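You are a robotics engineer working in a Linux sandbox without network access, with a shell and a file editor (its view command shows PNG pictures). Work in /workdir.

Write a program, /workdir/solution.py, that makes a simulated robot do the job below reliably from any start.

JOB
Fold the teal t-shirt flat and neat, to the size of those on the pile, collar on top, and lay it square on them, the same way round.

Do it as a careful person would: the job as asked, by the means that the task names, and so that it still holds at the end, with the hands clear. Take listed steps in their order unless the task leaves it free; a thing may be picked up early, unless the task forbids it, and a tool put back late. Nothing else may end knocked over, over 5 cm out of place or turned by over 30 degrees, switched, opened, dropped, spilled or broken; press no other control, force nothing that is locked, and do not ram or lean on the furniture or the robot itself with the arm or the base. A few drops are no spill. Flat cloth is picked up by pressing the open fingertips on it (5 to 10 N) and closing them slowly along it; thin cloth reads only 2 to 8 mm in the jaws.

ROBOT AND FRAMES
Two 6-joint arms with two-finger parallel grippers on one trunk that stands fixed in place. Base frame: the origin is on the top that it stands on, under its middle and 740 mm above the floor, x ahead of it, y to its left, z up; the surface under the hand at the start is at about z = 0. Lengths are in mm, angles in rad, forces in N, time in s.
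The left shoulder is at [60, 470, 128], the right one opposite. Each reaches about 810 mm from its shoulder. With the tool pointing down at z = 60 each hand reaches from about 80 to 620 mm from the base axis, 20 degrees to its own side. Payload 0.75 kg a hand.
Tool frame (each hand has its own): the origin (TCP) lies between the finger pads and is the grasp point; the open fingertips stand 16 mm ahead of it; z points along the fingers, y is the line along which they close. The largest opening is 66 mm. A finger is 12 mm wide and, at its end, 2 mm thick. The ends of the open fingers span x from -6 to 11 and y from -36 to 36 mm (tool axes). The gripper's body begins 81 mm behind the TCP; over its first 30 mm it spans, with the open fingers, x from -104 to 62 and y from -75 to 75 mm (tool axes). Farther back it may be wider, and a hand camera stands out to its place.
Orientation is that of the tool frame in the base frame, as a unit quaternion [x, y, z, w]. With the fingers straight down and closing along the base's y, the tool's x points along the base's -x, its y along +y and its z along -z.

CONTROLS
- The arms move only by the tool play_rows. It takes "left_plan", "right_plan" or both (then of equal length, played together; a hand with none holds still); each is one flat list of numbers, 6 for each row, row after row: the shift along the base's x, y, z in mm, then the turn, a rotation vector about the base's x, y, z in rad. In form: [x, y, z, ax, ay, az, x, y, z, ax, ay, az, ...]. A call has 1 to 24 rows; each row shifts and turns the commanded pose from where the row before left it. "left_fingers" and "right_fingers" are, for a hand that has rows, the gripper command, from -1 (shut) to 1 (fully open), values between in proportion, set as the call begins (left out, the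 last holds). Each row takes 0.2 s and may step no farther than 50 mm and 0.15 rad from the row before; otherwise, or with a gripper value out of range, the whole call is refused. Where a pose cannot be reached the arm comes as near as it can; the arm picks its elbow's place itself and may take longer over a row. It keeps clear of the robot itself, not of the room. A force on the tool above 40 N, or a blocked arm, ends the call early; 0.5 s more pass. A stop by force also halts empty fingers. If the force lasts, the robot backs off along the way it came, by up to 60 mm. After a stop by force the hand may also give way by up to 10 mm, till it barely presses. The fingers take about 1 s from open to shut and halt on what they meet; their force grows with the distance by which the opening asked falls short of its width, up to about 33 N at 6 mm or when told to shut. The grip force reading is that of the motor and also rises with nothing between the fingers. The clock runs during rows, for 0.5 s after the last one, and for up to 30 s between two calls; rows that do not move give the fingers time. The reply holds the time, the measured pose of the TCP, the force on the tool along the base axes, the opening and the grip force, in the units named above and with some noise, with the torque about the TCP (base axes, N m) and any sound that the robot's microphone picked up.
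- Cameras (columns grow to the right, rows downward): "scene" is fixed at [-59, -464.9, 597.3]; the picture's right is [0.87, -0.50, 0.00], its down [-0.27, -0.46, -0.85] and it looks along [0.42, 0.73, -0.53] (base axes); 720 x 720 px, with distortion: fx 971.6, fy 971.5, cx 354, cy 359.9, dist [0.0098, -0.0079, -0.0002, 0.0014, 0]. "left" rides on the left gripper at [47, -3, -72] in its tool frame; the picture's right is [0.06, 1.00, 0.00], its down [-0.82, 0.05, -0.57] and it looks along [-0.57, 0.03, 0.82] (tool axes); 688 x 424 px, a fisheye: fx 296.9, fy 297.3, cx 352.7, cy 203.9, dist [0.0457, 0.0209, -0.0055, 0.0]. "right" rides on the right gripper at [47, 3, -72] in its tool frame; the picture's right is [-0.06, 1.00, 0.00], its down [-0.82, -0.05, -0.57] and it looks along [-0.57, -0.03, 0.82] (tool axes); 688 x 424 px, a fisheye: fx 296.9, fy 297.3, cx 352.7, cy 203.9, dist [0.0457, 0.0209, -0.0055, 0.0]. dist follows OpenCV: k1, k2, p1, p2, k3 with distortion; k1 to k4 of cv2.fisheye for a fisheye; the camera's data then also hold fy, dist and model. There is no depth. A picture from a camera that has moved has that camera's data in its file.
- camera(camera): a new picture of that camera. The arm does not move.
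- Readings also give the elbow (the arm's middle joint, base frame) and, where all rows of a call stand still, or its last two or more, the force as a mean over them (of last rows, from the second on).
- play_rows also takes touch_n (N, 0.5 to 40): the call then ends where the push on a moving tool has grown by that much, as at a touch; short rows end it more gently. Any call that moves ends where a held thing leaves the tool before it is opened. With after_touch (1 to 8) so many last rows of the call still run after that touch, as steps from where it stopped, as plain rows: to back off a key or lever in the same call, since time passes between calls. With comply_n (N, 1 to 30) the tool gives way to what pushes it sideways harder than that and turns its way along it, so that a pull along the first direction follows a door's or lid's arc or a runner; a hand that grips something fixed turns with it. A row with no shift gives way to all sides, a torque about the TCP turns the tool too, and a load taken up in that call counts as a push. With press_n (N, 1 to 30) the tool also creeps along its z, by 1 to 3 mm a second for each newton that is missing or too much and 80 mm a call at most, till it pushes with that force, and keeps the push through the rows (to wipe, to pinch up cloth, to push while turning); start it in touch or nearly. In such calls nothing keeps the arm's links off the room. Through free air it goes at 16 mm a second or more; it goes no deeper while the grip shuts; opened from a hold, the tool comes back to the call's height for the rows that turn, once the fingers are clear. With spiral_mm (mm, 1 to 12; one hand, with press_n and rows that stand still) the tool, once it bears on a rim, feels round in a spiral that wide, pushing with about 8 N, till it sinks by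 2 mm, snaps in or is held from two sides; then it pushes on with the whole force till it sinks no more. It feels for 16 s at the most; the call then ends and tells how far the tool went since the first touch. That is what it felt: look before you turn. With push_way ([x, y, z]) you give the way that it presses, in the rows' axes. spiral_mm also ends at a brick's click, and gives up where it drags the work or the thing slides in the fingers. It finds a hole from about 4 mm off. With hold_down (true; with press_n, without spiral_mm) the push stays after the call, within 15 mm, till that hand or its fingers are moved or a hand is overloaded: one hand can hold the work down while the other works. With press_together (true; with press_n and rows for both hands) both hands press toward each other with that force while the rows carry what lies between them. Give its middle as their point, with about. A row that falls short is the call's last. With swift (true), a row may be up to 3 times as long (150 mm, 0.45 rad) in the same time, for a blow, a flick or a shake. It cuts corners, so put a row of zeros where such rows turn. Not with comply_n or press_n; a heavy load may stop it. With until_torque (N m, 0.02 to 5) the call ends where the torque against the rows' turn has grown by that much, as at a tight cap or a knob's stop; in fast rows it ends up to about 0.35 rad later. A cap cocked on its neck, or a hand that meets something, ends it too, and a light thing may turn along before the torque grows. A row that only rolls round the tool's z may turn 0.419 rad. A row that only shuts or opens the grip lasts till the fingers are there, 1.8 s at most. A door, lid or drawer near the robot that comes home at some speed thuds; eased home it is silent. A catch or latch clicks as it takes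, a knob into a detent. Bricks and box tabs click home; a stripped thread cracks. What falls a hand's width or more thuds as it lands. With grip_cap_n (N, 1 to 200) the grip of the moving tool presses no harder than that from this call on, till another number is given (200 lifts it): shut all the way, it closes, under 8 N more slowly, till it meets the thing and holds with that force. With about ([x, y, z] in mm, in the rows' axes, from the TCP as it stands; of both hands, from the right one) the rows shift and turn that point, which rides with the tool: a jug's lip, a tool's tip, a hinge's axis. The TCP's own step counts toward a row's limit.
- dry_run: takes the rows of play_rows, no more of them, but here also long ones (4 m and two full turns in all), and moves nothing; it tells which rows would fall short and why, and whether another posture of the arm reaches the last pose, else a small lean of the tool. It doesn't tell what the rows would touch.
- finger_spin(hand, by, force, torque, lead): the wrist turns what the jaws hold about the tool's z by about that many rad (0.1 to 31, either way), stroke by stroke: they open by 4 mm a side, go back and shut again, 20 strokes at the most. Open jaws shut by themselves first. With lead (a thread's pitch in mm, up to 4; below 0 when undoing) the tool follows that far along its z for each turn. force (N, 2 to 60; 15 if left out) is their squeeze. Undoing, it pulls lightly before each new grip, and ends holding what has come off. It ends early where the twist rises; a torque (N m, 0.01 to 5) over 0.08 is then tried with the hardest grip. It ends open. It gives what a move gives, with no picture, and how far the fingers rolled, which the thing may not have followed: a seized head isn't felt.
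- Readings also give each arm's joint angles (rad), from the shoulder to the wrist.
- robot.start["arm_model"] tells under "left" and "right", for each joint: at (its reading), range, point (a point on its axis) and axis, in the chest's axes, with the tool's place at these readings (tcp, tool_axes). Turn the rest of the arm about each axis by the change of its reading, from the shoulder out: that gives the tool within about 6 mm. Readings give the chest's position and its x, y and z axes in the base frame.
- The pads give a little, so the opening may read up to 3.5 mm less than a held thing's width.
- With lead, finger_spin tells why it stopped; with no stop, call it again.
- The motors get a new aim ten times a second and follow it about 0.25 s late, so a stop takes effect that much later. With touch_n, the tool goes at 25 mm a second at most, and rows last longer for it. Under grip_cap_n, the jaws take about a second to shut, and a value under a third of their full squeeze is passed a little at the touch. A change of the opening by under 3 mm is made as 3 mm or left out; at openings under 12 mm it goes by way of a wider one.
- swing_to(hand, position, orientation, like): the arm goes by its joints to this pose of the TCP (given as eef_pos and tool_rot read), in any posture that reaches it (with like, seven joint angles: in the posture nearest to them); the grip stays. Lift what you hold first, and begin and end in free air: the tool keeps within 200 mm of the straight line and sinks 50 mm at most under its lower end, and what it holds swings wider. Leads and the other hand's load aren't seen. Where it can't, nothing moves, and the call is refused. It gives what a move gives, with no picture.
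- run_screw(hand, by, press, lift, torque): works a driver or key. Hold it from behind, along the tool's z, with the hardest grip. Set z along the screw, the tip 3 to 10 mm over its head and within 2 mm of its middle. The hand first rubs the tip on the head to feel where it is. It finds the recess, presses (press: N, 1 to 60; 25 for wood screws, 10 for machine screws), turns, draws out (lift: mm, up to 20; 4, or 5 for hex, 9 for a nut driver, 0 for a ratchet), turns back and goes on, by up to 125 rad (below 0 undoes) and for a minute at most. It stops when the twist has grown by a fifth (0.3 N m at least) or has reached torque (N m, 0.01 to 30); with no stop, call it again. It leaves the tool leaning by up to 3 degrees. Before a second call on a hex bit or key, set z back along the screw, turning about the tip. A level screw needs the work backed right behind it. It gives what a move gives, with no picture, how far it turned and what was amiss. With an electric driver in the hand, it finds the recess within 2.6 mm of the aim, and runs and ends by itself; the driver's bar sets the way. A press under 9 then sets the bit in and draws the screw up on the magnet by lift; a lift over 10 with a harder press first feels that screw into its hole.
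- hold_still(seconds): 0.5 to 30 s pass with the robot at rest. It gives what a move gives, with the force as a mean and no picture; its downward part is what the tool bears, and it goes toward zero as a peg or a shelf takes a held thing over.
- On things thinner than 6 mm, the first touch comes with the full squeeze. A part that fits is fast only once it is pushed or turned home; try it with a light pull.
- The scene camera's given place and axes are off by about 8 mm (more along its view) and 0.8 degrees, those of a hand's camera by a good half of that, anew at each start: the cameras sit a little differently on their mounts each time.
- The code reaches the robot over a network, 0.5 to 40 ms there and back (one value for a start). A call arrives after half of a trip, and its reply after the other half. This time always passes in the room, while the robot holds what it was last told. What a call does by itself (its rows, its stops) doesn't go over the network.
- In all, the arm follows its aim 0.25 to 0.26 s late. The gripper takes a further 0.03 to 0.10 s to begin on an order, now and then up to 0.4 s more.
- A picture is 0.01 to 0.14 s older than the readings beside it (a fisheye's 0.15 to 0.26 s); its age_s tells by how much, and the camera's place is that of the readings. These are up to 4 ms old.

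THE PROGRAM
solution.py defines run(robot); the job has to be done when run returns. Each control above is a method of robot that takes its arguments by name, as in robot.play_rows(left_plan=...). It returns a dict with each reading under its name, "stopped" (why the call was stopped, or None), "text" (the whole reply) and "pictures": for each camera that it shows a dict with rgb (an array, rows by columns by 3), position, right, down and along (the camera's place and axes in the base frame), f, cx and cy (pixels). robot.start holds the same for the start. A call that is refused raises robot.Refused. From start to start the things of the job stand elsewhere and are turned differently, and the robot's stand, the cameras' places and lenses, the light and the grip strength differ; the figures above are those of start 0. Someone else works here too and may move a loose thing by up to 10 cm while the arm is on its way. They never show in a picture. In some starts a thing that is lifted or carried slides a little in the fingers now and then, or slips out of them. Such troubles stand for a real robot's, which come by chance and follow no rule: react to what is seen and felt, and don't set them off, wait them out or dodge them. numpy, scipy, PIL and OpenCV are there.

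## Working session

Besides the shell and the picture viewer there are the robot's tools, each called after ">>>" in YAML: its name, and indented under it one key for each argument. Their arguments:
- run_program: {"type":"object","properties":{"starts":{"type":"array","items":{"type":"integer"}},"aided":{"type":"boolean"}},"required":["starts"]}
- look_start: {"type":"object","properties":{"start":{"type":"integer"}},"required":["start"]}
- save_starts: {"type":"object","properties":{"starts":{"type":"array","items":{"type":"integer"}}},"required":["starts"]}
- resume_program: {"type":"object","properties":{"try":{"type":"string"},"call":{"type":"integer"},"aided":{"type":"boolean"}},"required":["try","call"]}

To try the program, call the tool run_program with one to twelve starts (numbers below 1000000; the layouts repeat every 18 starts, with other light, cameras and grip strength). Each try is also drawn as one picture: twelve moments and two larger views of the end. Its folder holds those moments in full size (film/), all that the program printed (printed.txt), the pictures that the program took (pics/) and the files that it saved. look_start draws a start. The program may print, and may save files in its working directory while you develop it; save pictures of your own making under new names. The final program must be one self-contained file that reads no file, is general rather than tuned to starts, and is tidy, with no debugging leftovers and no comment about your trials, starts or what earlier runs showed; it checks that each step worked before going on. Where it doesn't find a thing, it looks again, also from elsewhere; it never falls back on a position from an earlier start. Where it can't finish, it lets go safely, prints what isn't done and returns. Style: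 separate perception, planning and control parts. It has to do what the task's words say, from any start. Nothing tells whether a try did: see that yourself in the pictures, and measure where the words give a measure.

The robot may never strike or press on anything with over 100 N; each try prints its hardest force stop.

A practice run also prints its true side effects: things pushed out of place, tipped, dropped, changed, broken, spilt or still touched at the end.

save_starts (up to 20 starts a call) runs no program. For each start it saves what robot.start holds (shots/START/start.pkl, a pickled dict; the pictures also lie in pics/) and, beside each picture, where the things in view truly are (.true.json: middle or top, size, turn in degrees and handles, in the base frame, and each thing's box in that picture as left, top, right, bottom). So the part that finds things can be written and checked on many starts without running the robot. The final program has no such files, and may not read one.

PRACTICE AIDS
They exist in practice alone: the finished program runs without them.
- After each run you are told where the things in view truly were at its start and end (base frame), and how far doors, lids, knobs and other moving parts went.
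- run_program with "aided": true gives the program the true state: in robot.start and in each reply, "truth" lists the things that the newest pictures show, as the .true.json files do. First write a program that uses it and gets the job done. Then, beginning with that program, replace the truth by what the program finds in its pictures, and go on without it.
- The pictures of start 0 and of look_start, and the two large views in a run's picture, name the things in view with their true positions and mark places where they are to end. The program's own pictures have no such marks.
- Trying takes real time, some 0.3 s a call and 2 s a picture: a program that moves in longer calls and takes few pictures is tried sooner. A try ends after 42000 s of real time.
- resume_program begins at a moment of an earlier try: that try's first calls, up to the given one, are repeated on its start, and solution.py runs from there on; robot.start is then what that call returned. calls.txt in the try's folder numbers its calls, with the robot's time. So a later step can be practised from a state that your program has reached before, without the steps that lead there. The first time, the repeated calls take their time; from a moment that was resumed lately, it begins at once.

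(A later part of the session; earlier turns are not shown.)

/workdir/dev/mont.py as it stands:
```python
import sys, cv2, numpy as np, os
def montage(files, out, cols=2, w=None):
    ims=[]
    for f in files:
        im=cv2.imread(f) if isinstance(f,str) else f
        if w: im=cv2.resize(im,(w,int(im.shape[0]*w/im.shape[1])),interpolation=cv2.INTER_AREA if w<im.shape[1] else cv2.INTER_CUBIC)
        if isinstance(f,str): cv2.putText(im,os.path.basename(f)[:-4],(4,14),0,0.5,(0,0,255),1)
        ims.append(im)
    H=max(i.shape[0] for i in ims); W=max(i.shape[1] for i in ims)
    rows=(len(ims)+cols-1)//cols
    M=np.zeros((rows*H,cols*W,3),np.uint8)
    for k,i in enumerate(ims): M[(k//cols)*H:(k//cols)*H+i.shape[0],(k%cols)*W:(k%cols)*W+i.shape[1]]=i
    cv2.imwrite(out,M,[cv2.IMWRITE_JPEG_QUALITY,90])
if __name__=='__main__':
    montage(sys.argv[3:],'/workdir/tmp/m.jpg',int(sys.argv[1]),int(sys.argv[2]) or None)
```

```bash
cd /workdir && cat dev/src/30_planning.py dev/src/35_handlings.py
```

```text
# ---------------------------------------------------------------- planning: arm postures

SHOULDER = {'left': np.array([60.0, 470.0, 128.0]), 'right': np.array([60.0, -470.0, 128.0])}
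UPPER_ARM, FOREARM, WRIST = 305.9, 300.0, 199.8
DOWN = Rot.from_quat([0, 1, 0, 0])
YAW_MIDDLE = {'left': -55.0, 'right': 55.0}  # the wrist rolls half a turn either way from about here
HAND_BALLS = np.array([  # x, y, z, radius in tool axes: fingers, body, both cameras, wrist
    [0, -22, -50, 20], [0, 22, -50, 20], [0, -48, -96, 30], [0, 48, -96, 30], [44, 0, -88, 22],
    [-55, 0, -105, 25], [-95, 0, -125, 38], [0, 0, -140, 38], [0, 0, -200, 44]], float)
FOREARM_BALLS = np.array([0.2, 0.4, 0.6, 0.8])
BALL_RADII = np.r_[HAND_BALLS[:, 3], np.full(len(FOREARM_BALLS), 32.0)]
POLE = ((0.0, 60.0, 58.0), (60.0, 120.0, 40.0), (120.0, 900.0, 20.0))  # from z, to z, radius
WALL_HEIGHT = 340.0
SIDE_LIMIT = 560.0
TILTS = np.array([t for t in itertools.product(np.arange(-80, 81, 8.0), repeat=2) if np.hypot(*t) <= 80])
FORBIDDEN = 1000.0
HOVER = 65.0


def rotation(yaw, tilt):
    """The tool pointing down, turned by yaw, its fingers then leaned by the vector tilt."""
    yaw, tilt = np.radians(yaw), np.radians(tilt)
    zero = np.zeros_like(yaw)
    lean = Rot.from_rotvec(np.stack([tilt[..., 1], -tilt[..., 0], zero], -1))
    return lean * Rot.from_rotvec(np.stack([zero, zero, yaw], -1)) * DOWN


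@dataclass
class Pose:
    """Where the fingertips are and how the tool is turned; at yaw 0 they close along y."""
    tip: np.ndarray
    yaw: float = 0.0
    tilt: np.ndarray = field(default_factory=lambda: np.zeros(2))

    @classmethod
    def of(cls, hand, tip, rot):
        z = rot.apply(UP)
        tilt = unit(z[:2]) * math.degrees(math.acos(np.clip(-z[2], -1, 1)))
        yaw = heading((rot.inv() * rotation(0.0, tilt)).inv().apply([1, 0, 0]) * [1, -1, 1])
        return cls(tip, YAW_MIDDLE[hand] + wrap(yaw - YAW_MIDDLE[hand]), tilt)

    @property
    def rot(self):
        return rotation(self.yaw, self.tilt)

    def moved(self, shift):
        return replace(self, tip=self.tip + shift)

    def drawn_back(self, by):
        return self.moved(-by * self.rot.apply(UP))

    def blend(self, other, part):
        return Pose(*(a + (b - a) * part for a, b in
                      ((self.tip, other.tip), (self.yaw, other.yaw), (self.tilt, other.tilt))))


def postures(hand, tip, yaw, tilt):
    """For many tool turns at one tip place: the balls that bound the arm, and how far it is overstrained."""
    tool = rotation(yaw, tilt).as_matrix()
    tcp = tip - TIP * tool[:, :, 2]
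    wrist = tcp - WRIST * tool[:, :, 2]
    w = wrist - SHOULDER[hand]
    out, stretch = np.hypot(w[:, 0], w[:, 1]), np.linalg.norm(w, axis=1)
    swing = np.arctan2(w[:, 1], w[:, 0])
    span = np.clip(stretch, 50, UPPER_ARM + FOREARM - 0.01)
    upper = np.arctan2(out, w[:, 2]) - np.arccos((UPPER_ARM ** 2 + span ** 2 - FOREARM ** 2) / (2 * UPPER_ARM * span))
    fore = np.arctan2(out - UPPER_ARM * np.sin(upper), w[:, 2] - UPPER_ARM * np.cos(upper))
    arm = Rot.from_euler('ZY', np.c_[swing, fore]).as_matrix()
    rest = np.einsum('nji,njk->nik', arm, tool)
    twist = np.arctan2(rest[:, 1, 2], rest[:, 0, 2])
    pitch = np.arccos(np.clip(rest[:, 2, 2], -1, 1))
    roll = swing - np.radians(yaw)
    roll += np.radians(wrap(np.degrees(np.arctan2(rest[:, 2, 1], -rest[:, 2, 0]) - roll)))
    limits = (pitch - 2.03, 0.5 - pitch, abs(twist) - 1.7, abs(roll) - 2.8, upper - 1.4, fore - upper - 2.8)
    strain = np.maximum(stretch - 588, 0) + np.maximum(130 - out, 0) + 100 * np.maximum(limits, 0).sum(0)
    hand_balls = tcp[:, None] + np.einsum('nij,bj->nbi', tool, HAND_BALLS[:, :3])
    arm_balls = wrist[:, None] - FOREARM * FOREARM_BALLS[:, None] * arm[:, None, :, 2]
    return np.concatenate([hand_balls, arm_balls], 1), strain


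def room_clearance(room, balls):
    """The least gap between each set of balls and the table, the wall, the pole and the pile."""
    z = balls[..., 2] - room.table
    gaps = [z + 6, SIDE_LIMIT + 20 - abs(balls[..., 1]),
            np.maximum(-room.wall.local(balls)[..., 0], z - WALL_HEIGHT)]
    from_pole = np.hypot(balls[..., 0], balls[..., 1])
    gaps += [np.hypot(np.maximum(from_pole - radius, 0), np.maximum(z - top, 0)) for _, top, radius in POLE]
    if room.pile:
        pile = room.pile
        outside = np.maximum(abs(pile.frame.local(balls)) - [pile.length / 2, pile.width / 2], 0)
        gaps.append(np.hypot(np.linalg.norm(outside, axis=-1), np.maximum(balls[..., 2] - pile.top, 0)))
    return (np.min(gaps, 0) - BALL_RADII).min(-1)


def crowding(gap):
    return FORBIDDEN * (gap < 8) + 20 * np.maximum(8 - gap, 0) + 0.6 * np.maximum(30 - gap, 0)


def best_poses(room, choices, back=0.0):
    """choices: hand -> (tip, yaws, tilts, costs). Gives the cheapest poses that keep clear, and their cost.

    With back, they must also keep clear when drawn back that far along the fingers.
    """
    rated = {}
    for hand, (tip, yaw, tilt, cost) in choices.items():
        balls, strain = postures(hand, tip, yaw, tilt)
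        if back:
            drawn_back, more = postures(hand, tip - back * rotation(yaw, tilt).apply(UP), yaw, tilt)
            strain, cost = np.maximum(strain, more), cost + crowding(room_clearance(room, drawn_back))
        cost = cost + FORBIDDEN * (strain > 0) + 20 * strain + crowding(room_clearance(room, balls))
        order = np.argsort(cost)
        order = np.r_[order[:40], order[40:600:8]]
        rated[hand] = order, cost[order], balls[order]
    if len(rated) == 1:
        picks, total = [0], next(iter(rated.values()))[1][0]
    else:
        (_, cost_a, balls_a), (_, cost_b, balls_b) = rated.values()
        apart = np.linalg.norm(balls_a[:, None, :, None] - balls_b[None, :, None], axis=-1)
        cost = cost_a[:, None] + cost_b + crowding((apart - BALL_RADII[:, None] - BALL_RADII).min((2, 3)))
        picks, total = np.unravel_index(cost.argmin(), cost.shape), cost.min()
    poses = {}
    for (hand, (tip, yaw, tilt, _)), pick in zip(choices.items(), picks):
        index = rated[hand][0][pick]
        poses[hand] = Pose(np.asarray(tip, float), float(yaw[index]), tilt[index])
    return poses, float(total)


def free_choices(wish, before=None, twists=(0, -15, 15, -30, 30, -45, 45, -60, 60)):
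    """Any turn of the tool, priced by how far it is from the wish and from the pose before."""
    yaw = np.repeat(wish.yaw + np.array(twists, float), len(TILTS))
    tilt = np.tile(TILTS + wish.tilt, (len(twists), 1))
    cost = 0.8 * abs(yaw - wish.yaw) + np.linalg.norm(tilt - wish.tilt, axis=1)
    if before:
        cost += 0.01 * ((yaw - before.yaw) ** 2 + ((tilt - before.tilt) ** 2).sum(1))
    return wish.tip, yaw, tilt, cost


def pinch_choices(tip, yaw, slack):
    """Turns that keep both fingertips level: the tool may lean only about the line along which they close."""
    twist, lean = (g.ravel() for g in np.meshgrid(np.arange(-slack, slack + 1, 5.0), np.arange(-48, 49, 3.0)))
    turn = np.radians(yaw + twist)
    return tip, yaw + twist, lean[:, None] * np.c_[np.cos(turn), np.sin(turn)], 1.5 * abs(twist) + abs(lean)


def plan_path(room, wishes, start=None):
    """wishes: a list of hand -> Pose. Gives the nearest poses that can be had, and their cost."""
    path, total = [], 0.0
    for wish in wishes:
        before = path[-1] if path else start or {}
        poses, cost = best_poses(room, {h: free_choices(w, before.get(h)) for h, w in wish.items()})
        path.append(poses)
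        total += cost
    return path, total


@dataclass
class Grasp:
    """A place on the cloth's outline and how to pinch it."""
    point: np.ndarray
    outward: np.ndarray
    closing: float  # the heading along which the fingers close
    inset: float = 5.0
    kind: str = 'corner'  # or 'edge', 'lobe'
    slack: float = 15.0
    sideways: float = 0.0

    @property
    def centre(self):
        return self.point - self.inset * self.outward + self.sideways * left_of(self.outward)


@dataclass
class Way:
    """Where a hand carries what it holds: the place, how far that is turned, and the wished lean of the fingers."""
    tip: np.ndarray
    turn: float = 0.0
    tilt: np.ndarray = field(default_factory=lambda: np.zeros(2))


def plan_carry(room, grasps, legs):
    """The pinch poses from which the legs (lists of hand -> Way) are carried out best, the legs' poses, the cost."""
    plans = []
    ways = [way for leg in legs for way in leg]
    for flips in itertools.product((-90, 90), repeat=len(grasps)):
        yaws = {h: YAW_MIDDLE[h] + wrap(g.closing + flip - YAW_MIDDLE[h]) for (h, g), flip in zip(grasps.items(), flips)}
        pinch, cost = best_poses(room, {h: pinch_choices(np.r_[g.centre, room.table], yaws[h], g.slack)
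                                        for h, g in grasps.items()}, HOVER)
        if plans and cost > FORBIDDEN:
            continue
        wishes = [{h: Pose(w.tip, pinch[h].yaw + w.turn, w.tilt) for h, w in way.items()} for way in ways]
        path, more = plan_path(room, wishes, pinch)
        plans.append((3 * cost + more, pinch, path))
    cost, pinch, path = min(plans, key=lambda plan: plan[0])
    ends = np.cumsum([len(leg) for leg in legs])
    return pinch, [path[end - len(leg):end] for end, leg in zip(ends, legs)], cost


def span_of(poses):
    return distance(poses['left'].tip, poses['right'].tip)


def spread(poses, wider):
    half = unit(poses['left'].tip - poses['right'].tip) * wider / 2
    return {'left': poses['left'].moved(half), 'right': poses['right'].moved(-half)}


def plan_travel(room, start, goal):
    """A way for empty hands over the things on the table."""
    level = room.table + 130
    a, b = ({h: p.moved(UP * max(level - p.tip[2], 0)) for h, p in poses.items()} for poses in (start, goal))
    far = max(max(distance(a[h].tip, b[h].tip) / 110, abs(a[h].yaw - b[h].yaw) / 40) for h in goal)
    wishes = [{h: a[h].blend(b[h], part) for h in goal} for part in np.linspace(0, 1, 2 + int(far))]
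    return plan_path(room, wishes)[0] + [goal]


# ---------------------------------------------------------------- planning: how the shirt is handled

SIDES = {'left': 1, 'right': -1}
PLACES = np.array(list(itertools.product(np.arange(420.0, 561, 10), np.arange(-40.0, 261, 10))))
BODY_LENGTH, HALF_BODY, HALF_SPAN = 425.0, 157.0, 240.0


@dataclass
class Handling:
    """Two pinches, the legs (ways, mm a row) along which they are carried, and where the fingers slip off to."""
    name: str
    grasps: dict
    opening: float
    legs: list
    away: dict


@dataclass
class Hold:
    """The line between the two pinches: the left hand is on its frame's left."""
    frame: Frame
    half: float
    floor: float

    @classmethod
    def of(cls, grasps, room, stretch=0.0):
        left, right = (grasps[h].centre for h in HANDS)
        return cls(Frame((left + right) / 2, heading(left - right) - 90), distance(left, right) / 2 + stretch, room.table)

    def over(self, frame, ahead, height, lean=0.0):
        """The hands' ways with the line across frame, so far ahead of it and so high."""
        turn = wrap(frame.angle - self.frame.angle)
        return {h: Way(np.r_[frame.point(ahead, side * self.half), self.floor + height], turn, lean * frame.ahead)
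                for h, side in SIDES.items()}

    def along(self, frame, stations):
        return [self.over(frame, *station) for station in stations]


def table_clearance(room, points):
    """How far places on the table lie from the wall, the pole's foot, the arms' plates and the pile."""
    pile = room.pile
    from_pile = abs(pile.frame.local(points)) - [pile.length / 2 + 10, pile.width / 2 + 10]
    from_plates = np.maximum(points[..., 0] - 170, 370 - abs(points[..., 1]))
    return np.min([-room.wall.local(points)[..., 0], np.linalg.norm(points, axis=-1) - POLE[0][2], from_plates,
                   from_pile.max(-1), 450 - points[..., 1]], 0)


def choose_place(room, outline, visits, angles):
    """The frame in which cloth of this half outline lies clear and the visits (hand, a, b, height) are easiest."""
    outline = np.array(outline, float)
    outline = np.concatenate([np.linspace(p, q, 6) for p, q in zip(outline, outline[1:])])
    outline = np.concatenate([outline * [1, part] for part in np.linspace(-1, 1, 7)])
    options = []
    for angle in angles:
        turn = Frame(np.zeros(2), angle)
        cost = (np.maximum(30 - table_clearance(room, PLACES[:, None] + turn.point(*outline.T)).min(1), 0) / 6) ** 2
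        for hand, a, b, height in visits:
            tip = PLACES + turn.point(a, b)
            out = np.linalg.norm(tip - SHOULDER[hand][:2], axis=1)
            beyond = np.hypot(out, height + WRIST + TIP - SHOULDER[hand][2]) - 560
            cost += (np.maximum(beyond, 0) / 80) ** 2 + (np.maximum(beyond - 225, 0) / 6) ** 2
            cost += (np.maximum(200 - out, 0) / 25) ** 2 + (np.maximum(135 - np.linalg.norm(tip, axis=1), 0) / 20) ** 2
            cost += (np.maximum(room.wall.local(tip)[:, 0] + 70, 0) / 25) ** 2 * (height < WALL_HEIGHT)
        options.append((cost.min(), Frame(PLACES[cost.argmin()], angle)))
    return min(options, key=lambda option: option[0])[1]


def both_hands(a, half, height):
    return [(hand, a, side * half, height) for hand, side in SIDES.items()]


def plan_sleeve_stretch(room, shirt, ends):
    """Lifts the heap by its sleeve ends, draws them apart, and lays it down with the hem towards the robot."""
    middle = shirt.points.mean(0)
    grasps = {h: Grasp(end, unit(end - middle), 100, 0, 'lobe', 30) for h, end in zip(HANDS, sorted(ends, key=lambda p: -p[1]))}
    wide = replace(Hold.of(grasps, room), frame=Frame(middle, 0.0), half=HALF_SPAN - 15)
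    place = choose_place(room, [(25, 0), (25, HALF_SPAN), (-60, HALF_SPAN), (-70, HALF_BODY + 20), (-300, HALF_BODY + 20), (-300, 0)],
                         both_hands(0, wide.half, 35) + both_hands(-270, wide.half, 370), [0])
    lift = [{h: Way(np.r_[g.centre, room.table + 190]) for h, g in grasps.items()},
            replace(wide, half=170).over(place, -200, 370), wide.over(place, -270, 370)]
    lay = wide.along(place, [(-280, 300), (-220, 220), (-130, 130), (-40, 70), (0, 35)])
    return Handling('sleeves', grasps, 43, [(lift, 35), (lay, 30)], {h: np.zeros(2) for h in HANDS})


def plan_hem_hang(room, corners):
    """Hangs the shirt from its hem's corners and lays it out flat with the collar away from the robot."""
    hem = Frame(np.mean(corners, 0), heading(corners[0] - corners[1]) - 90)
    outward = [unit(side * hem.left - hem.ahead) for side in SIDES.values()]
    grasps = {h: Grasp(corner, out, heading(out), 5, 'corner', 10) for h, corner, out in zip(HANDS, corners, outward)}
    hold, length = Hold.of(grasps, room), BODY_LENGTH
    place = choose_place(room, [(0, 0), (-95, HALF_SPAN - 15), (-195, 200), (-170, HALF_BODY), (-length, HALF_BODY), (-length, 0)],
                         both_hands(10, hold.half, length) + both_hands(-length, hold.half, 10) +
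                         [('left', -20, -88, 0), ('right', -length, -88, 0)], np.arange(-25, 1, 2.5))
    lift = hold.along(hold.frame, [(70, 150), (150, 320)]) + hold.along(place, [(-70, length + 35), (10, length + 15)])
    lay = hold.along(place, [(10, length + 5), (-45, length - 28), (-220, 215), (-330, 110, 15), (25 - length, 35, 30)])
    return Handling('hem', grasps, 33, [(lift, 35), (lay, 28), (hold.along(place, [(10 - length, 10, 30)]), 15)],
                    {h: 12 * unit(side * place.left - place.ahead) for h, side in SIDES.items()})


TURN_HEIGHT = 185
FOLD_INSET = 2


def plan_side_folds(room, shirt, chest, corners):
    """Hangs the shirt from its right fold line and lays it down in a zigzag, which tucks both sides under."""
    half, length = room.pile.width / 2, BODY_LENGTH
    hem = Frame(np.mean(corners, 0), heading(corners[0] - corners[1]) - 90)
    ends = [shirt.edge(chest.point(room.pile.length / 2 - 20, FOLD_INSET - half), chest.ahead, 45),
            shirt.edge(hem.point(0, FOLD_INSET - half), -hem.ahead, 45)]
    line = unit(ends[0] - ends[1])
    grasps = {h: Grasp(end, side * line, heading(line) + 90, 10, 'edge') for (h, side), end in zip(SIDES.items(), ends)}
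    hold = Hold.of(grasps, room, 7)
    visits = [(hand, a, b, height) for hand, a in zip(HANDS, (-30, 10 - length)) 
              for b, height in ((-70, 370), (half, TURN_HEIGHT), (0, 100), (-half, 10))]
    strip = choose_place(room, [(0, 0), (0, half + 10), (-length, half + 10), (-length, 0)],
                         visits + both_hands(-length / 2, half, 0), np.arange(-10, 6, 2.5))
    place = Frame(strip.point(-10 - length / 2), strip.angle - 90)
    lift = hold.along(hold.frame, [(-40, 130), (-90, 260)]) + hold.along(place, [(10, 370), (70, 370)])
    zig = hold.along(place, [(65, 330), (-15, 255), (-half - 5, TURN_HEIGHT)])
    zag = hold.along(place, [(45 - half, TURN_HEIGHT - 25), (0, 100, -15), (half - 20, 40, -30)])
    return Handling('sides', grasps, 32, [(lift, 35), (zig, 25), (zag, 22), (hold.along(place, [(half, 16, -30)]), 15)],
                    {h: 10 * place.ahead for h in HANDS})


STACK = dict(close=0, inset=9, open=36, drag=15, fold=9, pleat=12)


def plan_stacking(room, shirt, chest):
    """Lifts the strip at its middle, so that the halves hang back to back, and lays it on the pile, collar first."""
    pile, v = room.pile, STACK
    front = pile.length / 2
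    edges = [shirt.edge(chest.point(-front - v['fold'], side * pile.width / 2), side * chest.left, 45) for side in SIDES.values()]
    grasps = {h: Grasp(edge, side * chest.left, chest.angle + v['close'], v['inset'], 'edge', 5)
              for (h, side), edge in zip(SIDES.items(), edges)}
    hold = Hold.of(grasps, room, 4)
    lift = hold.along(hold.frame, [(35, 90), (85, 175), (100, 270)])
    hold = replace(hold, floor=pile.top)
    hang = pile.length + v['fold'] - v['pleat']
    start = front + v['drag']
    lift += hold.along(pile.frame, [(start + 10, hang + 40)])
    lay = hold.along(pile.frame, [(start + 10, hang + 15), (start - 40, hang - 22), (0, front + 5), (45 - front, 48)])
    end = hold.along(pile.frame, [(v['pleat'] - front, 20)])
    return Handling('stack', grasps, v['open'], [(lift, 25), (lay, 20), (end, 12)], {h: -10 * pile.frame.ahead for h in HANDS})
```

```bash
cd /workdir && cat dev/src/40_control.py dev/src/45_skills.py dev/e9.py dev/debug.py dev/build.sh
```

```text
# ---------------------------------------------------------------- control

MAX_ROWS = 24
MAX_TURN = 0.14  # rad in one row
FULL_OPENING = 66.0


class Arms:
    """Moves the hands in corrected coordinates: what the cameras showed to be wrong in the readings is taken out."""

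    def __init__(self, robot):
        self.robot = robot
        self.reading = robot.start
        self.turn_error = {h: Rot.identity() for h in HANDS}
        self.place_error = {h: np.zeros(3) for h in HANDS}

    def read_tool(self, hand):
        return np.array(self.reading[hand + '_eef_pos'], float), Rot.from_quat(self.reading[hand + '_tool_rot'])

    def pose(self, hand):
        tcp, rot = self.read_tool(hand)
        rot = self.turn_error[hand] * rot
        return Pose.of(hand, tcp + self.place_error[hand] + TIP * rot.apply(UP), rot)

    def poses(self, hands=HANDS):
        return {h: self.pose(h) for h in hands}

    def gap(self, hand):
        return self.reading[hand + '_finger_gap']

    def rows(self, hand, poses):
        tcp = np.array([p.tip - TIP * p.rot.apply(UP) for p in poses])
        rot = self.turn_error[hand].inv() * Rot.concatenate([p.rot for p in poses])
        return np.c_[np.diff(tcp, axis=0), (rot[1:] * rot[:-1].inv()).as_rotvec()]

    def play(self, rows, opening=None, **how):
        """Plays rows (hand -> array) in as many calls as they need."""
        count = len(next(iter(rows.values())))
        if opening is not None:
            how.update({h + '_fingers': 2 * opening / FULL_OPENING - 1 for h in rows})
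        for first in range(0, count, MAX_ROWS):
            plans = {h + '_plan': r[first:first + MAX_ROWS].ravel().tolist() for h, r in rows.items()}
            self.reading = self.robot.play_rows(**plans, **how)
            if self.reading['stopped']:
                raise Trouble('a move was stopped: ' + self.reading['stopped'])

    def follow(self, path, step=40.0, opening=None, rest=0):
        """Goes from the present poses through path (a list of hand -> Pose), at most step mm a row."""
        hands = list(path[0])
        track = {h: [self.pose(h)] for h in hands}
        for goal in path:
            count = 1
            for h in hands:
                a, b = track[h][-1], goal[h]
                turn = math.radians(math.hypot(b.yaw - a.yaw, distance(a.tilt, b.tilt)))
                turn = max(turn, 1.1 * (b.rot * a.rot.inv()).magnitude())
                count = max(count, math.ceil(distance(a.tip, b.tip) / step), math.ceil(turn / MAX_TURN))
            for h in hands:
                a = track[h][-1]
                track[h] += [a.blend(goal[h], (i + 1) / count) for i in range(count)]
        self.play({h: self.rows(h, t + t[-1:] * rest) for h, t in track.items()}, opening)

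    def stand(self, hands, rows, opening=None, **how):
        self.play({h: np.zeros((rows, 6)) for h in hands}, opening, **how)

    def picture(self, hand):
        return self.robot.camera(camera=hand)['pictures'][hand]


# ---------------------------------------------------------------- skills

CAMERA_FROM_TIP = np.array([47.0, 0.0, -88.0])
TABLE_CHART = Chart.around(Frame(np.array([310.0, 40.0]), 0.0), 760, 1000, 2.0)
PARKED = {'left': Pose(np.array([300.0, 330.0, 260.0])), 'right': Pose(np.array([300.0, -300.0, 250.0]))}
FIRST_LOOKS = [
    {'left': ((160, 170, 340), 0, (-8, 0)), 'right': ((120, -230, 340), 0, (-24, 8))},
    {'left': ((330, 140, 330), 0, (-16, 0)), 'right': ((340, -240, 290), 0, (-16, 0))},
    {'left': ((200, 40, 230), -20, (0, 0)), 'right': ((190, -330, 220), 20, (-8, 8))},
    {'left': ((210, 290, 280), -35, (0, 0)), 'right': ((220, -70, 270), 0, (-16, 0))}]
SURVEY_LOOKS = [Pose(np.array(tip, float), 0.0, np.array(tilt, float)) for tip, tilt in (
    ((140, 160, 360), (-8, -8)), ((290, 270, 360), (-8, -8)), ((380, 90, 340), (-8, -16)))]
HELD = 0.9  # the least opening that tells of cloth in the jaws


class Worker:
    """Looks and handles cloth."""

    def __init__(self, robot):
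        self.arms = Arms(robot)
        self.room = Room()
        self.mounts = {}

    def note(self, what, *data):
        pass

    def view(self, hand):
        view = View.of(hand, self.arms.picture(hand), *self.arms.read_tool(hand))
        if hand not in self.mounts:
            return view
        return self.mounts[hand].fitted(view).corrected(self.arms.turn_error[hand], self.arms.place_error[hand])

    def travel(self, goal, exact=False):
        if not exact:
            goal = plan_path(self.room, [goal])[0][0]
        self.arms.follow(plan_travel(self.room, self.arms.poses(goal), goal), 48, FULL_OPENING, rest=2)

    def calibrate(self):
        """Looks from several places, learns the errors of cameras and arms, and finds the pile and the wall."""
        views = []
        for look in FIRST_LOOKS:
            self.travel({h: Pose(np.array(tip, float), yaw, np.array(tilt, float)) for h, (tip, yaw, tilt) in look.items()})
            views += [self.view(h) for h in HANDS]
        self.note('first', views)
        self.mounts = {h: find_mount([v for v in views if v.hand == h]) for h in HANDS}
        errors, views, places = adjust_views([self.mounts[v.hand].fitted(v) for v in views])
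        for hand, (turn, shift) in errors.items():
            self.arms.turn_error[hand], self.arms.place_error[hand] = turn, shift
        spot = find_print_spot(draw_map(views, self.mounts, TABLE_CHART, 50))[0]
        top = float(np.median(places[np.linalg.norm(places[:, :2] - spot, axis=1) < 70, 2]))
        self.room.pile = find_folded(draw_map(views, self.mounts, Chart.around(Frame(spot, 0), 400, 400, 1.5), top), top)
        self.room.wall = find_wall(draw_map(views, self.mounts, TABLE_CHART, self.room.table)) or self.room.wall
        self.room.pile = self.look_at_pile(top)

    def look_at_pile(self, top):
        frame, views = self.room.pile.frame, []
        for ahead in (-45, 15, 75):
            pose = Pose(np.zeros(3), frame.angle, -20 * frame.ahead)
            tip = np.r_[frame.point(ahead), top + 220] - pose.rot.apply(CAMERA_FROM_TIP)
            self.travel({'left': PARKED['left'], 'right': pose.moved(tip)})
            views.append(self.view('right'))
        top_map = draw_map(views, self.mounts, Chart.around(frame, 460, 460, 1.0), top)
        self.note('pile', views, top_map)
        return find_folded(top_map, top)

    def survey(self):
        """The loose shirt, seen from above by the left camera."""
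        views = []
        for look in SURVEY_LOOKS:
            self.travel({'left': look, 'right': PARKED['right']})
            views.append(self.view('left'))
        table_map = draw_map(views, self.mounts, TABLE_CHART, self.room.table + 5, self.room)
        self.note('survey', views, table_map)
        return Shirt.on(table_map)

    def aim(self, hand, grasp, shirt):
        """The grasp as a close look shows it."""
        view = self.view(hand)
        close = draw_map([view], self.mounts, Chart.around(Frame(grasp.point, 0.0), 180, 180, 1.0), self.room.table + 4, self.room)
        shift, differs = find_shift(shirt.map, close)
        point, near = grasp.point + shift, Shirt(close, close.cloth)
        self.note('aim', view, close, grasp, shift, differs)
        if differs > 0.15:
            raise Trouble('the shirt is not where it was seen')
        if grasp.kind == 'corner':
            point = near.extreme(grasp.outward, point, 22)
        elif grasp.kind == 'edge':
            point = near.edge(point, grasp.outward, 22)
        return replace(grasp, point=point)

    def pinch(self, shirt, grasps, poses, opening, press=6):
        hands = list(grasps)
        self.travel({h: p.drawn_back(HOVER) for h, p in poses.items()}, exact=True)
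        poses = {h: replace(p, tip=np.r_[self.aim(h, grasps[h], shirt).centre, self.room.table]) for h, p in poses.items()}
        self.arms.follow([{h: p.moved(28 * UP) for h, p in poses.items()}], 25, opening, rest=1)
        self.arms.follow([{h: p.moved(10 * UP) for h, p in poses.items()}], 15)
        self.arms.stand(hands, 5, press_n=press, push_way=[0, 0, -1])
        self.note('pressed', poses)
        self.arms.stand(hands, 6, 0, press_n=press, push_way=[0, 0, -1])
        self.note('shut', poses)
        pinched = self.arms.poses(hands)
        self.room.table = float(np.mean([p.tip[2] for p in pinched.values()])) - 1
        self.arms.follow([{h: p.moved(35 * UP) for h, p in pinched.items()}], 18)
        self.note('lifted', poses)
        self.check_hold(hands)
        return pinched

    def check_hold(self, hands):
        for hand in hands:
            if self.arms.gap(hand) < HELD:
                raise Trouble(f'the {hand} hand holds no cloth')

    def let_go(self, hands, away, opening=24):
        """Opens a little and draws the fingers off the cloth in the direction away (hand -> vector)."""
        self.arms.stand(hands, 1, opening)
        poses = self.arms.poses(hands)
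        off = {h: p.moved(np.r_[away[h], 12]) for h, p in poses.items()}
        self.arms.follow([off, {h: p.drawn_back(30).moved(30 * UP) for h, p in off.items()}], 20)


    def handle(self, shirt, handling):
        grasps = handling.grasps
        pinch, paths, cost = plan_carry(self.room, grasps, [ways for ways, _ in handling.legs])
        self.note('plan', handling, cost)
        wider = span_of(self.pinch(shirt, grasps, pinch, handling.opening)) - span_of(pinch)
        for path, (_, step) in zip(paths, handling.legs):
            path = [spread(poses, wider) for poses in path]
            self.arms.follow(path, step)
            if max(distance(self.arms.pose(h).tip, p.tip) for h, p in path[-1].items()) > 7:
                self.arms.follow(path[-1:], step)
            self.note('at', path[-1])
            self.check_hold(grasps)
        self.let_go(list(grasps), handling.away)

def hem_corners(shirt, f):
    return [shirt.extreme(unit(-f.ahead + s * f.left)) for s in (1, -1)]
K_VAR = [dict(close=0, inset=9, open=36, drag=15), dict(close=90, inset=4, open=36, drag=15, pleat=6), dict(close=0, inset=12, open=50, drag=35, pleat=16),
         dict(close=90, inset=8, open=44, drag=35, pleat=6)]
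ORDER = [0, 1, 2, 4, 6, 7, 9, 11, 5, 13, 3, 16]

def run(robot):
    W = Logged(robot); W.closeups = True; W.scenes = 'K'
    k = ORDER.index(LAYOUT[tuple(int(v) for v in W.own()['centre'][:2])])
    STACK.update(K_VAR[k % 4])
    log('variant', STACK)
    try:
        W.calibrate(); room = W.room
        log(room.table, room.wall, room.pile.frame, room.pile.length, room.pile.width, room.pile.top)
        W.stage = 'A'; shirt = W.survey()
        W.handle(shirt, plan_sleeve_stretch(room, shirt, find_sleeve_ends(shirt)))
        W.stage = 'B'; shirt = W.survey()
        W.handle(shirt, plan_hem_hang(room, hem_corners(shirt, Frame(np.zeros(2), 0.0))))
        W.stage = 'J'; shirt = W.survey(); chest, score = find_chest(shirt.map, room.pile)
        W.handle(shirt, plan_side_folds(room, shirt, chest, hem_corners(shirt, chest)))
        W.stage = 'K'; shirt = W.survey(); chest, score = find_chest(shirt.map, room.pile)
        W.handle(shirt, plan_stacking(room, shirt, chest))
        W.stage = 'Z'; p = W.look_at_pile(room.pile.top + 18)
        log('final', room.pile.frame.local(p.frame.origin), p.frame.angle - room.pile.frame.angle, p.length, p.width)
        W.travel(PARKED); W.scene()
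    except Trouble as e:
        log('TROUBLE', e); print(W.stage, e)
        W.scene()

# ---------------------------------------------------------------- development only
import pickle, time, zlib
T0 = time.time()
LAYOUT = {(312,22):0,(338,93):1,(220,99):2,(220,106):3,(330,46):4,(225,177):5,(305,108):6,(219,73):7,(205,139):8,(335,42):9,(285,159):10,(327,42):11,(327,69):12,(286,-5):13,(317,104):14,(342,35):15,(266,68):16,(322,146):17}
def plain(o):
    if isinstance(o, Rot): return ('Rot', o.as_quat())
    if hasattr(o, '__dataclass_fields__'): return (type(o).__name__, {k: plain(getattr(o, k)) for k in o.__dataclass_fields__})
    if isinstance(o, dict): return {k: plain(v) for k, v in o.items()}
    if isinstance(o, (list, tuple)): return [plain(v) for v in o]
    return o
def log(*a):
    with open('log.txt', 'a') as f: print(*a, file=f)
np.set_printoptions(suppress=True, precision=1, linewidth=200)
class Logged(Worker):
    count = 0
    stage = ''
    truth = None
    def __init__(self, robot):
        super().__init__(robot)
        self.truth = robot.start.get('truth')
        def picture(hand):
            r = robot.camera(camera=hand)
            self.truth = r.get('truth')
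            return r['pictures'][hand]
        self.arms.picture = picture
        play = self.arms.play
        rows = robot.play_rows
        class Proxy:
            start = robot.start
            def __getattr__(_, name): return getattr(robot, name)
            def play_rows(_, **k):
                r = rows(**k)
                with open('moves.pkl', 'ab') as f: pickle.dump((self.stage, k, {a: b for a, b in r.items() if a not in ('pictures', 'truth')}), f)
                return r
        with open('moves.pkl', 'ab') as f: pickle.dump(('start', {}, {a: b for a, b in robot.start.items() if a not in ('pictures', 'truth')}), f)
        self.arms.robot = Proxy()
        def played(*a, **k):
            try: play(*a, **k)
            finally:
                for key, v in self.arms.reading.items():
                    if 'reach' in key or 'sound' in key or 'heard' in key: log('   !!', self.stage, self.arms.reading['t'], key[:30], str(v)[:110])
        self.arms.play = played
    def own(self):
        for t in self.truth or []:
            if 'own_corners' in t: return t
    def note(self, what, *data):
        a = self.arms
        s = f"{self.stage} {what} t={a.reading['t']} w={time.time()-T0:.0f}"
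        if what in ('pressed', 'shut', 'lifted', 'at'):
            for h, p in data[0].items():
                q = a.pose(h)
                s += f" | {h[0]} {np.round(p.tip).astype(int)} e={q.tip - p.tip} yaw={q.yaw:.0f} tilt={np.round(q.tilt).astype(int)} g={a.gap(h)} F={np.round(a.reading[h+'_force']).astype(int)}"
            log(s)
            if what == 'lifted' and getattr(self, 'closeups', False):
                self.note('closeup', [self.view(h) for h in data[0]])
            if what == 'at' and self.stage in getattr(self, 'scenes', ''): self.scene()
            return
        if what == 'plan': return log(s, data[0].name, 'cost', round(data[1]), 'end', [np.round(w.tip) for w in data[0].legs[-1][0][-1].values()])
        if what == 'aim': s += f" {data[0].hand} shift={data[3]} differs={data[4]:.3f}"
        t = self.own()
        if what in ('survey', 'scene') and t: s += f" open={t['lies_open']} top={t['top_z']} own={np.round(t['own_corners']).astype(int).tolist()} neck={t['neck']}"
        log(s)
        self.count += 1
        data = [d for d in data if not isinstance(d, Map) or what == 'aim']
        with open(f'{self.count:03d}_{self.stage}_{what}.pkl', 'wb') as f:
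            f.write(zlib.compress(pickle.dumps(plain(dict(data=data, room=self.room, mounts=self.mounts, truth=self.truth, turn=a.turn_error, place=a.place_error))), 1))
    def scene(self):
        p = self.arms.picture('scene')
        cv2.imwrite(f'{self.count:03d}_{self.stage}_scene{self.arms.reading["t"]}.jpg', p['rgb'][..., ::-1])
        t = self.own()
        if t: log(self.stage, 'scene', f"top={t['top_z']} own={np.round(t['own_corners']).astype(int).tolist()} neck={t['neck']}")
#!/bin/bash
cd /workdir/dev; cat src/[0-4]*.py debug.py "$@" > ../solution.py
```

```bash
cd /workdir && cat dev/core.py dev/fake2.py dev/t12.py dev/t13.py; ls runs | tr '\n' ' '; ls runs/009_start3
```

```text
import glob, pickle, time, sys, os
for _f in sorted(glob.glob('/workdir/dev/src/[0-4]*.py')): exec(compile(open(_f).read(), _f, 'exec'))
sys.path.insert(0,'/workdir/dev')
from mont import montage
np.set_printoptions(suppress=True,precision=1,linewidth=170)
def show(m, pts=(), mask=None, text=''):
    T=m.rgb[...,::-1].copy()
    if mask is not False: cv2.drawContours(T,cv2.findContours((m.cloth if mask is None else mask).astype(np.uint8),cv2.RETR_LIST,cv2.CHAIN_APPROX_NONE)[0],-1,(0,255,255),1)
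    for p,c in pts:
        i=-m.chart.frame.local(p)/m.chart.cell; cv2.circle(T,(int(round(i[1])),int(round(i[0]))),3,c,1)
    cv2.putText(T,text,(3,T.shape[0]-6),0,.5,(0,0,255),1)
    return T
import zlib
def unplain(o):
    if isinstance(o, tuple) and len(o) == 2 and isinstance(o[0], str):
        if o[0] == 'Rot': return Rot.from_quat(o[1])
        cls = globals()[o[0]]
        return cls(**{k: unplain(v) for k, v in o[1].items() if k in cls.__dataclass_fields__})
    if isinstance(o, dict): return {k: unplain(v) for k, v in o.items()}
    if isinstance(o, list): return [unplain(v) for v in o]
    return o
def rec(f): return unplain(pickle.loads(zlib.decompress(open(f, 'rb').read())))
def own(d):
    for t in d['truth'] or []:
        if 'own_corners' in t: return t
def survey_map(d, chart=None, hide=True):
    return draw_map(d['data'][0], d['mounts'], chart or TABLE_CHART, d['room'].table + 5, d['room'] if hide else None)
import json
def layout(n):
    th={}
    for c in ['scene','left','right']:
        for t in json.load(open(f'/workdir/shots/{n}/pics/000_{c}.true.json'))['things']: th[(t['name'],tuple(t['centre']))]=t
    p=max([t for t in th.values() if 'folded' in t['name']],key=lambda t:t['top_z']); c=np.array(p['corners'])[:,:2]; cs=c[np.argsort(c[:,0])]; d=cs[2]+cs[3]-cs[0]-cs[1]
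    f=Frame(c.mean(0),heading(d)); f=Frame(f.point(7),f.angle)
    return Room(p['top_z']-60,Frame(np.array([580.,0]),0.),Pile(f,213,176,p['top_z']-3))
# rendered kinematic stand-in: python3 fake2.py START [stages]; shirt drawings follow the releases
import pickle, json, numpy as np, sys, os, importlib.util, cv2, math, shutil, time
from scipy.spatial.transform import Rotation as Rot
exec(open('/workdir/dev/lib0.py').read())
TEAL=(62,145,138)
def assets():
    f='/workdir/tmp/assets.pkl'
    if os.path.exists(f): return pickle.load(open(f,'rb'))
    def rect(s,name,z,c,ang):
        files,v,*_=pickle.load(open(f'/workdir/runs/006_start{s}/ba.pkl','rb')); k=[j for j,f in enumerate(files) if f.endswith(name+'.pkl')][0]
        pic=pickle.load(open(f'/workdir/runs/006_start{s}/c_{name}.pkl','rb'))['pic']; R=Rot.from_rotvec(v[k,:3],degrees=True)
        pic=dict(pic,position=pic['position']+v[k,3:],**{a:R.apply(pic[a]) for a in ('right','down','along')})
        A,B=np.meshgrid(np.arange(-200,200.),np.arange(-200,200.),indexing='ij'); t=math.radians(ang)
        P=np.stack([c[0]+A*math.cos(t)-B*math.sin(t),c[1]+A*math.sin(t)+B*math.cos(t),A*0+z],-1); uv=project(pic,P).astype(np.float32)
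        im=cv2.remap(pic['rgb'],uv[...,0],uv[...,1],1); g=im.astype(float); m=((g[...,1]-g[...,0])/(g[...,1]+g[...,0]+15)>.2)
        from scipy import ndimage
        m=ndimage.binary_fill_holes(ndimage.binary_closing(m,iterations=2)); l,_=ndimage.label(m); return im,l==l[200,200]
    pile=rect(5,'right_11',49,(214,-157),37.5); m=np.zeros((400,400),np.uint8)
    cv2.fillPoly(m,[np.array([(200+b,200+a) for a,b in [(-107,-85),(-107,85),(85,90),(107,52),(97,0),(107,-52),(85,-90)]])],1)
    im=pile[0].copy(); im[~pile[1]]=np.median(im[pile[1]],0)
    a=dict(pile=(im,m>0),heap=rect(5,'left_00',10,(225,177),48)); pickle.dump(a,open(f,'wb')); return a
AS=assets()
def drawing(poly,chest=None):
    im=np.zeros((800,800,3),np.uint8); im[:]=np.median(AS['pile'][0][AS['pile'][1]],0); m=np.zeros((800,800),np.uint8)
    if chest is not None: o=int(chest)+200; im[o+100:o+300,300:500]=AS['pile'][0][100:300,100:300]
    cv2.fillPoly(m,[np.array([(400+b,400+a) for a,b in poly],np.int32)],1); return im,m>0
def sym(half): return half+[(a,-b) for a,b in half[::-1]]
FLAT=sym([(200,0),(210,52),(175,125),(95,240),(15,200),(45,155),(-210,155)])
STRIP=sym([(200,0),(210,52),(190,90),(-210,90)])
SHAPES=dict(A=drawing(sym([(150,225),(100,225),(95,155),(-150,155)])),flat=drawing(FLAT,103),back=drawing(FLAT),strip=drawing(STRIP,103),backstrip=drawing(STRIP),
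    side=drawing([(200,0),(210,52),(175,125),(95,240),(15,200),(45,155),(-210,155),(-210,-90),(190,-90),(210,-52)]),
    side2=drawing([(a,-b) for a,b in [(200,0),(210,52),(175,125),(95,240),(15,200),(45,155),(-210,155),(-210,-90),(190,-90),(210,-52)]]),
    packet=AS['pile'],backpacket=drawing(sym([(97,0),(107,52),(85,90),(-107,90)])),heap=AS['heap'])
class Fake:
    class Refused(Exception): pass
    def __init__(s, n, script):
        s.start=pickle.load(open(f'/workdir/shots/{n}/start.pkl','rb')); th={}
        for c in ['scene','left','right']:
            for t in json.load(open(f'/workdir/shots/{n}/pics/000_{c}.true.json'))['things']: th[(t['name'],tuple(t['centre']))]=t
        s.start['truth']=s.truth=list(th.values()); s.st=dict(s.start); s.script=list(script); s.log=[]
        t=[t for t in s.truth if 'own_corners' in t][0]; c=np.array(t['own_corners']); d=c[3]-c[2]
        s.shirt=('heap',t['centre'][:2],math.degrees(math.atan2(d[1],d[0]))-90,4)
        p=max([t for t in s.truth if 'folded' in t['name']],key=lambda t:t['top_z']); c=np.array(p['corners'])[:,:2]; c=c[np.argsort(c[:,0])]; d=c[2]+c[3]-c[0]-c[1]
        s.pile=('pile',p['centre'][:2],math.degrees(math.atan2(d[1],d[0])),56)
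        s.cam={}; s.shut=False; rng=np.random.default_rng(0)
        s.table=np.clip(np.array([190,180,160])+cv2.GaussianBlur(rng.normal(0,40,(900,900)),(0,0),3)[...,None],0,255).astype(np.uint8); s.table[(WALL+400)//2:]=(100,112,130)
        for h in HANDS:
            p=s.start['pictures'][h]; R=Rot.from_quat(s.st[h+'_tool_rot']); r,c=np.indices((424,688)); x=(c-p['cx'])/p['f']; y=(r-p['cy'])/p['fy']; rr=np.hypot(x,y)+1e-9
            T=np.linspace(0,1.5,500); th=np.interp(rr,T*np.polyval(np.r_[p['dist'][::-1],1],T**2),T)
            ray=np.stack([np.sin(th)*x/rr,np.sin(th)*y/rr,np.cos(th)],-1); ax=R.inv().apply(np.array([p[k] for k in ('right','down','along')]))
            m=(np.hypot(c-352,r-204)>345).astype(np.uint8)
            for o in (-1,1):
                uv=project(p,np.array(s.st[h+'_eef_pos'])+R.apply([6,33.5*o,16])); cv2.fillPoly(m,[(np.array([[0,0],[-4,28],[55,300],[400,300],[400,60],[145,56]])*[o,1]+uv).astype(np.int32)],1)
            s.cam[h]=(R.inv().apply(p['position']-np.array(s.st[h+'_eef_pos'])),ax,ray@ax,m>0,p)
    def tips(s): return {h:np.array(s.st[h+'_eef_pos'])+Rot.from_quat(s.st[h+'_tool_rot']).apply([0,0,16]) for h in HANDS}
    def play_rows(s, **k):
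        s.st=dict(s.st); n=0; hs=[h for h in HANDS if h+'_plan' in k]
        for h in HANDS:
            if h in hs:
                r=np.reshape(k[h+'_plan'],(-1,6)); n=len(r); assert 0<n<=24
                assert np.linalg.norm(r[:,:3],axis=1).max()<=50 and np.linalg.norm(r[:,3:],axis=1).max()<=.15, (np.linalg.norm(r[:,:3],axis=1).max(), np.linalg.norm(r[:,3:],axis=1).max())
                R=Rot.from_quat(s.st[h+'_tool_rot']); p=np.array(s.st[h+'_eef_pos'])
                for v in r:
                    R=Rot.from_rotvec(v[3:])*R; p=p+v[:3]; q=ik(h,p,R)
                    if q[6]>603 or q[4]>2.2 or abs(q[5])>3.05: s.st[h+' hand out of reach']=f'{p.round()} {q.round(2)}'
                if 'press_n' in k: p[2]=1-R.apply([0,0,16])[2]
                s.st[h+'_eef_pos']=list(p); s.st[h+'_tool_rot']=list(R.as_quat())
                if h+'_fingers' in k: assert abs(k[h+'_fingers'])<=1; s.st[h+'_finger_gap']=max(3,33*(k[h+'_fingers']+1))
            else: assert h+'_fingers' not in k
        shut=any(s.st[h+'_finger_gap']<4 for h in HANDS)
        if s.shut and not shut and s.script: s.shirt=s.script.pop(0)(s,s.tips())
        s.shut=shut; s.st['t']=round(s.st['t']+.2*n+.5,1); out=s.st; s.st={k:v for k,v in s.st.items() if 'reach' not in k}
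        return out
    def hold_still(s,seconds): return s.st
    def camera(s, camera):
        if camera=='scene': return dict(pictures=s.start['pictures'],truth=s.truth)
        off,ax,ray,mask,p=s.cam[camera]; R=Rot.from_quat(s.st[camera+'_tool_rot']); pos=np.array(s.st[camera+'_eef_pos'])+R.apply(off); d=ray@R.as_matrix().T
        hit=lambda z:(pos[:2]+d[...,:2]*((z-pos[2])/np.minimum(d[...,2:],-1e-3))).clip(-5e3,5e3).astype(np.float32)
        P=hit(0); im=cv2.remap(s.table,(P[...,1]+900)/2,(P[...,0]+400)/2,1,borderMode=cv2.BORDER_REPLICATE)
        for name,c,ang,z in sorted((s.shirt,s.pile),key=lambda t:t[3]):
            tex,m=AS['pile'] if name=='pile' else SHAPES[name]; t=math.radians(ang); P=hit(z)-np.float32(c); o=len(tex)//2
            a=np.float32(P[...,0]*math.cos(t)+P[...,1]*math.sin(t)+o); b=np.float32(-P[...,0]*math.sin(t)+P[...,1]*math.cos(t)+o)
            w=cv2.remap(m.astype(np.float32),b,a,1)[...,None]; im=(im*(1-w)+w*cv2.remap(tex,b,a,1)).astype(np.uint8)
        im[mask]=45; A=R.apply(ax)
        return dict(pictures={camera:dict(p,rgb=im,position=pos,right=A[0],down=A[1],along=A[2])},truth=s.truth)
WALL=int(os.environ.get('WALL',580))
mid=lambda t:(t['left'][:2]+t['right'][:2])/2
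SCRIPT=[lambda s,t:('A',mid(t)-[110,0],0,4),lambda s,t:('flat',mid(t)+205*dirn(t),ang(t),4),
  lambda s,t:('strip',mid(t)-88*dirn(t)+10*np.array([-dirn(t)[1],dirn(t)[0]]),ang(t)+90,4),lambda s,t:('packet',mid(t)+94*dirn(t),ang(t),75)]
ang=lambda t:math.degrees(math.atan2(*(t['left']-t['right'])[1::-1]))-90
dirn=lambda t:np.array([math.cos(math.radians(ang(t))),math.sin(math.radians(ang(t)))])
if __name__=='__main__':
    if os.path.exists('/workdir/dev/script.py'): exec(open('/workdir/dev/script.py').read())
    for n in sys.argv[1:]:
        d=f'/workdir/tmp/fake{n}'; shutil.rmtree(d,ignore_errors=True); os.makedirs(d); os.chdir(d)
        spec=importlib.util.spec_from_file_location('sol','/workdir/solution.py'); m=importlib.util.module_from_spec(spec); sys.modules['sol']=m; spec.loader.exec_module(m)
        f=Fake(n,SCRIPT); t=time.time(); m.run(f); print(n,'t',f.st['t'],'cpu',round(time.time()-t))
exec(open('/workdir/dev/core.py').read())
def moves(d):
    out=[]
    with open(d+'/moves.pkl','rb') as f:
        while True:
            try: out.append(pickle.load(f))
            except EOFError: return out
def twists(model,q,chest):
    T=Rot.identity(); t=np.zeros(3); A=[];P=[]
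    for j in range(7):
        a=np.array(model['axis'][j]); p=np.array(model['point'][j])
        if j==2: continue
        A.append(T.apply(a)); P.append(T.apply(p)+t+chest)
        R=Rot.from_rotvec(unit(a)*(q[j]-model['at'][j])); t=t+T.apply(p-R.apply(p)); T=T*R
    return np.array(A),np.array(P),T.apply(model['tcp'])+t+chest
def load(s,run='009'):
    D=f'/workdir/runs/{run}_start{s}'; mv=moves(D); a=rec(D+'/003_A_survey.pkl'); mounts=a['mounts']
    views=[mounts[v.hand].fitted(v) for v in rec(D+'/001__first.pkl')['data'][0]]
    later=rec(D+'/002__pile.pkl')['data'][0]+a['data'][0]+[rec(f)['data'][0] for f in sorted(glob.glob(D+'/*A_aim.pkl'))]
    for v in later: views.append(v.corrected(a['turn'][v.hand].inv(),-a['place'][v.hand]))
    TW=[]
    for v in views:
        r=min((m[2] for m in mv),key=lambda r:distance(r[v.hand+'_eef_pos'],v.tcp))
        key=[k for k in r if k.startswith(v.hand+'_joint')][0]
        TW.append(twists(mv[0][2]['arm_model'][v.hand],r[key],np.array([0,0,128.])))
    return views,TW,a
if __name__=='__main__':
  for s in sys.argv[1:]:
    views,TW,a=load(s); pairs=match_landmarks(views)
    pickle.dump((plain([replace(v,rgb=None,clear=None) for v in views]),TW,pairs),open(f'/workdir/tmp/ba{s}.pkl','wb'))
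    print(s,len(pairs[0]),np.round([distance(t[2],v.tcp) for t,v in zip(TW,views)],1).max())
exec(open('/workdir/dev/core.py').read())
def fit(s,model,per=(0.01,0.01),x0=None):
    views,TW,(first,second,ra,rb)=pickle.load(open(f'/workdir/tmp/ba{s}.pkl','rb')); views=unplain(views); n=len(views)
    owner=np.array([HANDS.index(v.hand) for v in views]); eye0=np.array([v.position for v in views])
    B=[]  # per view: k x 6 (rotvec deg, eye shift)
    for v,(A,P,_) in zip(views,TW):
        def tw(a,p,sd): return np.r_[a*sd,np.cross(np.radians(a*sd),v.position-p)]
        I=np.eye(3); T=v.tool.apply(I)
        mount=[tw(a,v.position,0.5) for a in T]
        if model==0: b=[tw(a,v.tcp,4) for a in I]+[np.r_[0,0,0,a*2] for a in I]
        if model==1: b=[tw(a,p,sd) for a,p,sd in zip(A,P,(1,1,1,2.5,2.5,2.5))]+mount
        if model==2: b=[tw(a,p if j<3 else v.tcp,sd) for j,(a,p,sd) in enumerate(zip(A,P,(.5,.5,.5,2.5,2.5,2.5)))]+mount
        if model==3: b=[tw(a,v.tcp,4) for a in I]+[np.r_[0,0,0,a*2] for a in I]+mount+[tw(a,p,sd) for a,p,sd in zip(A,P,(.5,.5,.5,1,1,1))]
        B.append(b)
    B=np.array(B); k=B.shape[1]; sp=np.repeat(per,3)
    def err(x): return np.einsum('nk,nkj->nj',x[:2*k].reshape(2,k)[owner],B)+(x[2*k:].reshape(n,6)*sp if len(x)>2*k else 0)
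    def miss(x):
        e=err(x); R=Rot.from_rotvec(e[:,:3],degrees=True).as_matrix(); eye=eye0+e[:,3:]
        a,b=np.einsum('nij,nj->ni',R[first],ra),np.einsum('nij,nj->ni',R[second],rb); base=eye[second]-eye[first]
        return 150*((unit(np.cross(a,base))*b).sum(1)-(unit(np.cross(b,base))*a).sum(1))
    def res(x,sc): m=miss(x); return np.r_[1.5*np.sign(m)*np.sqrt(np.log1p((m/sc)**2)),x]
    x=np.zeros(2*k+(6*n if per[0]>.02 else 0))
    for sc in (10,4,2,1): x=least_squares(res,x,args=(sc,),max_nfev=15).x
    return np.median(abs(miss(x))),x,err(x),k
if __name__=='__main__':
  for s in sys.argv[1:]:
    r=[fit(s,m) for m in range(4)]
    print(s,[round(float(a[0]),2) for a in r],(r[1][1].reshape(2,-1)*[1,1,1,2.5,2.5,2.5,.5,.5,.5])[:,:6].ravel())
003_start0 004_start5 005_start5 006_start0 006_start13 006_start5 006_start8 007_start0 007_start1 007_start10 007_start11 007_start12 007_start13 007_start14 007_start16 007_start4 007_start6 007_start7 007_start9 008_start0 008_start1 008_start11 008_start12 008_start13 008_start15 008_start16 008_start2 008_start4 008_start6 008_start7 008_start9 009_start0 009_start1 009_start11 009_start13 009_start16 009_start2 009_start3 009_start4 009_start5 009_start6 009_start7 009_start9 001__first.pkl
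002__pile.pkl
003_A_survey.pkl
004_A_aim.pkl
005_A_aim.pkl
006_A_closeup.pkl
007_B_survey.pkl
008_B_aim.pkl
009_B_aim.pkl
010_B_closeup.pkl
011_J_survey.pkl
012_J_aim.pkl
013_J_aim.pkl
014_J_closeup.pkl
015_K_survey.pkl
016_K_aim.pkl
017_K_aim.pkl
018_K_closeup.pkl
018_K_scene195.0.jpg
018_K_scene199.9.jpg
018_K_scene201.3.jpg
019_Z_pile.pkl
019_Z_scene215.3.jpg
calls.txt
film.png
log.txt
moves.pkl
printed.txt
solution.py
```

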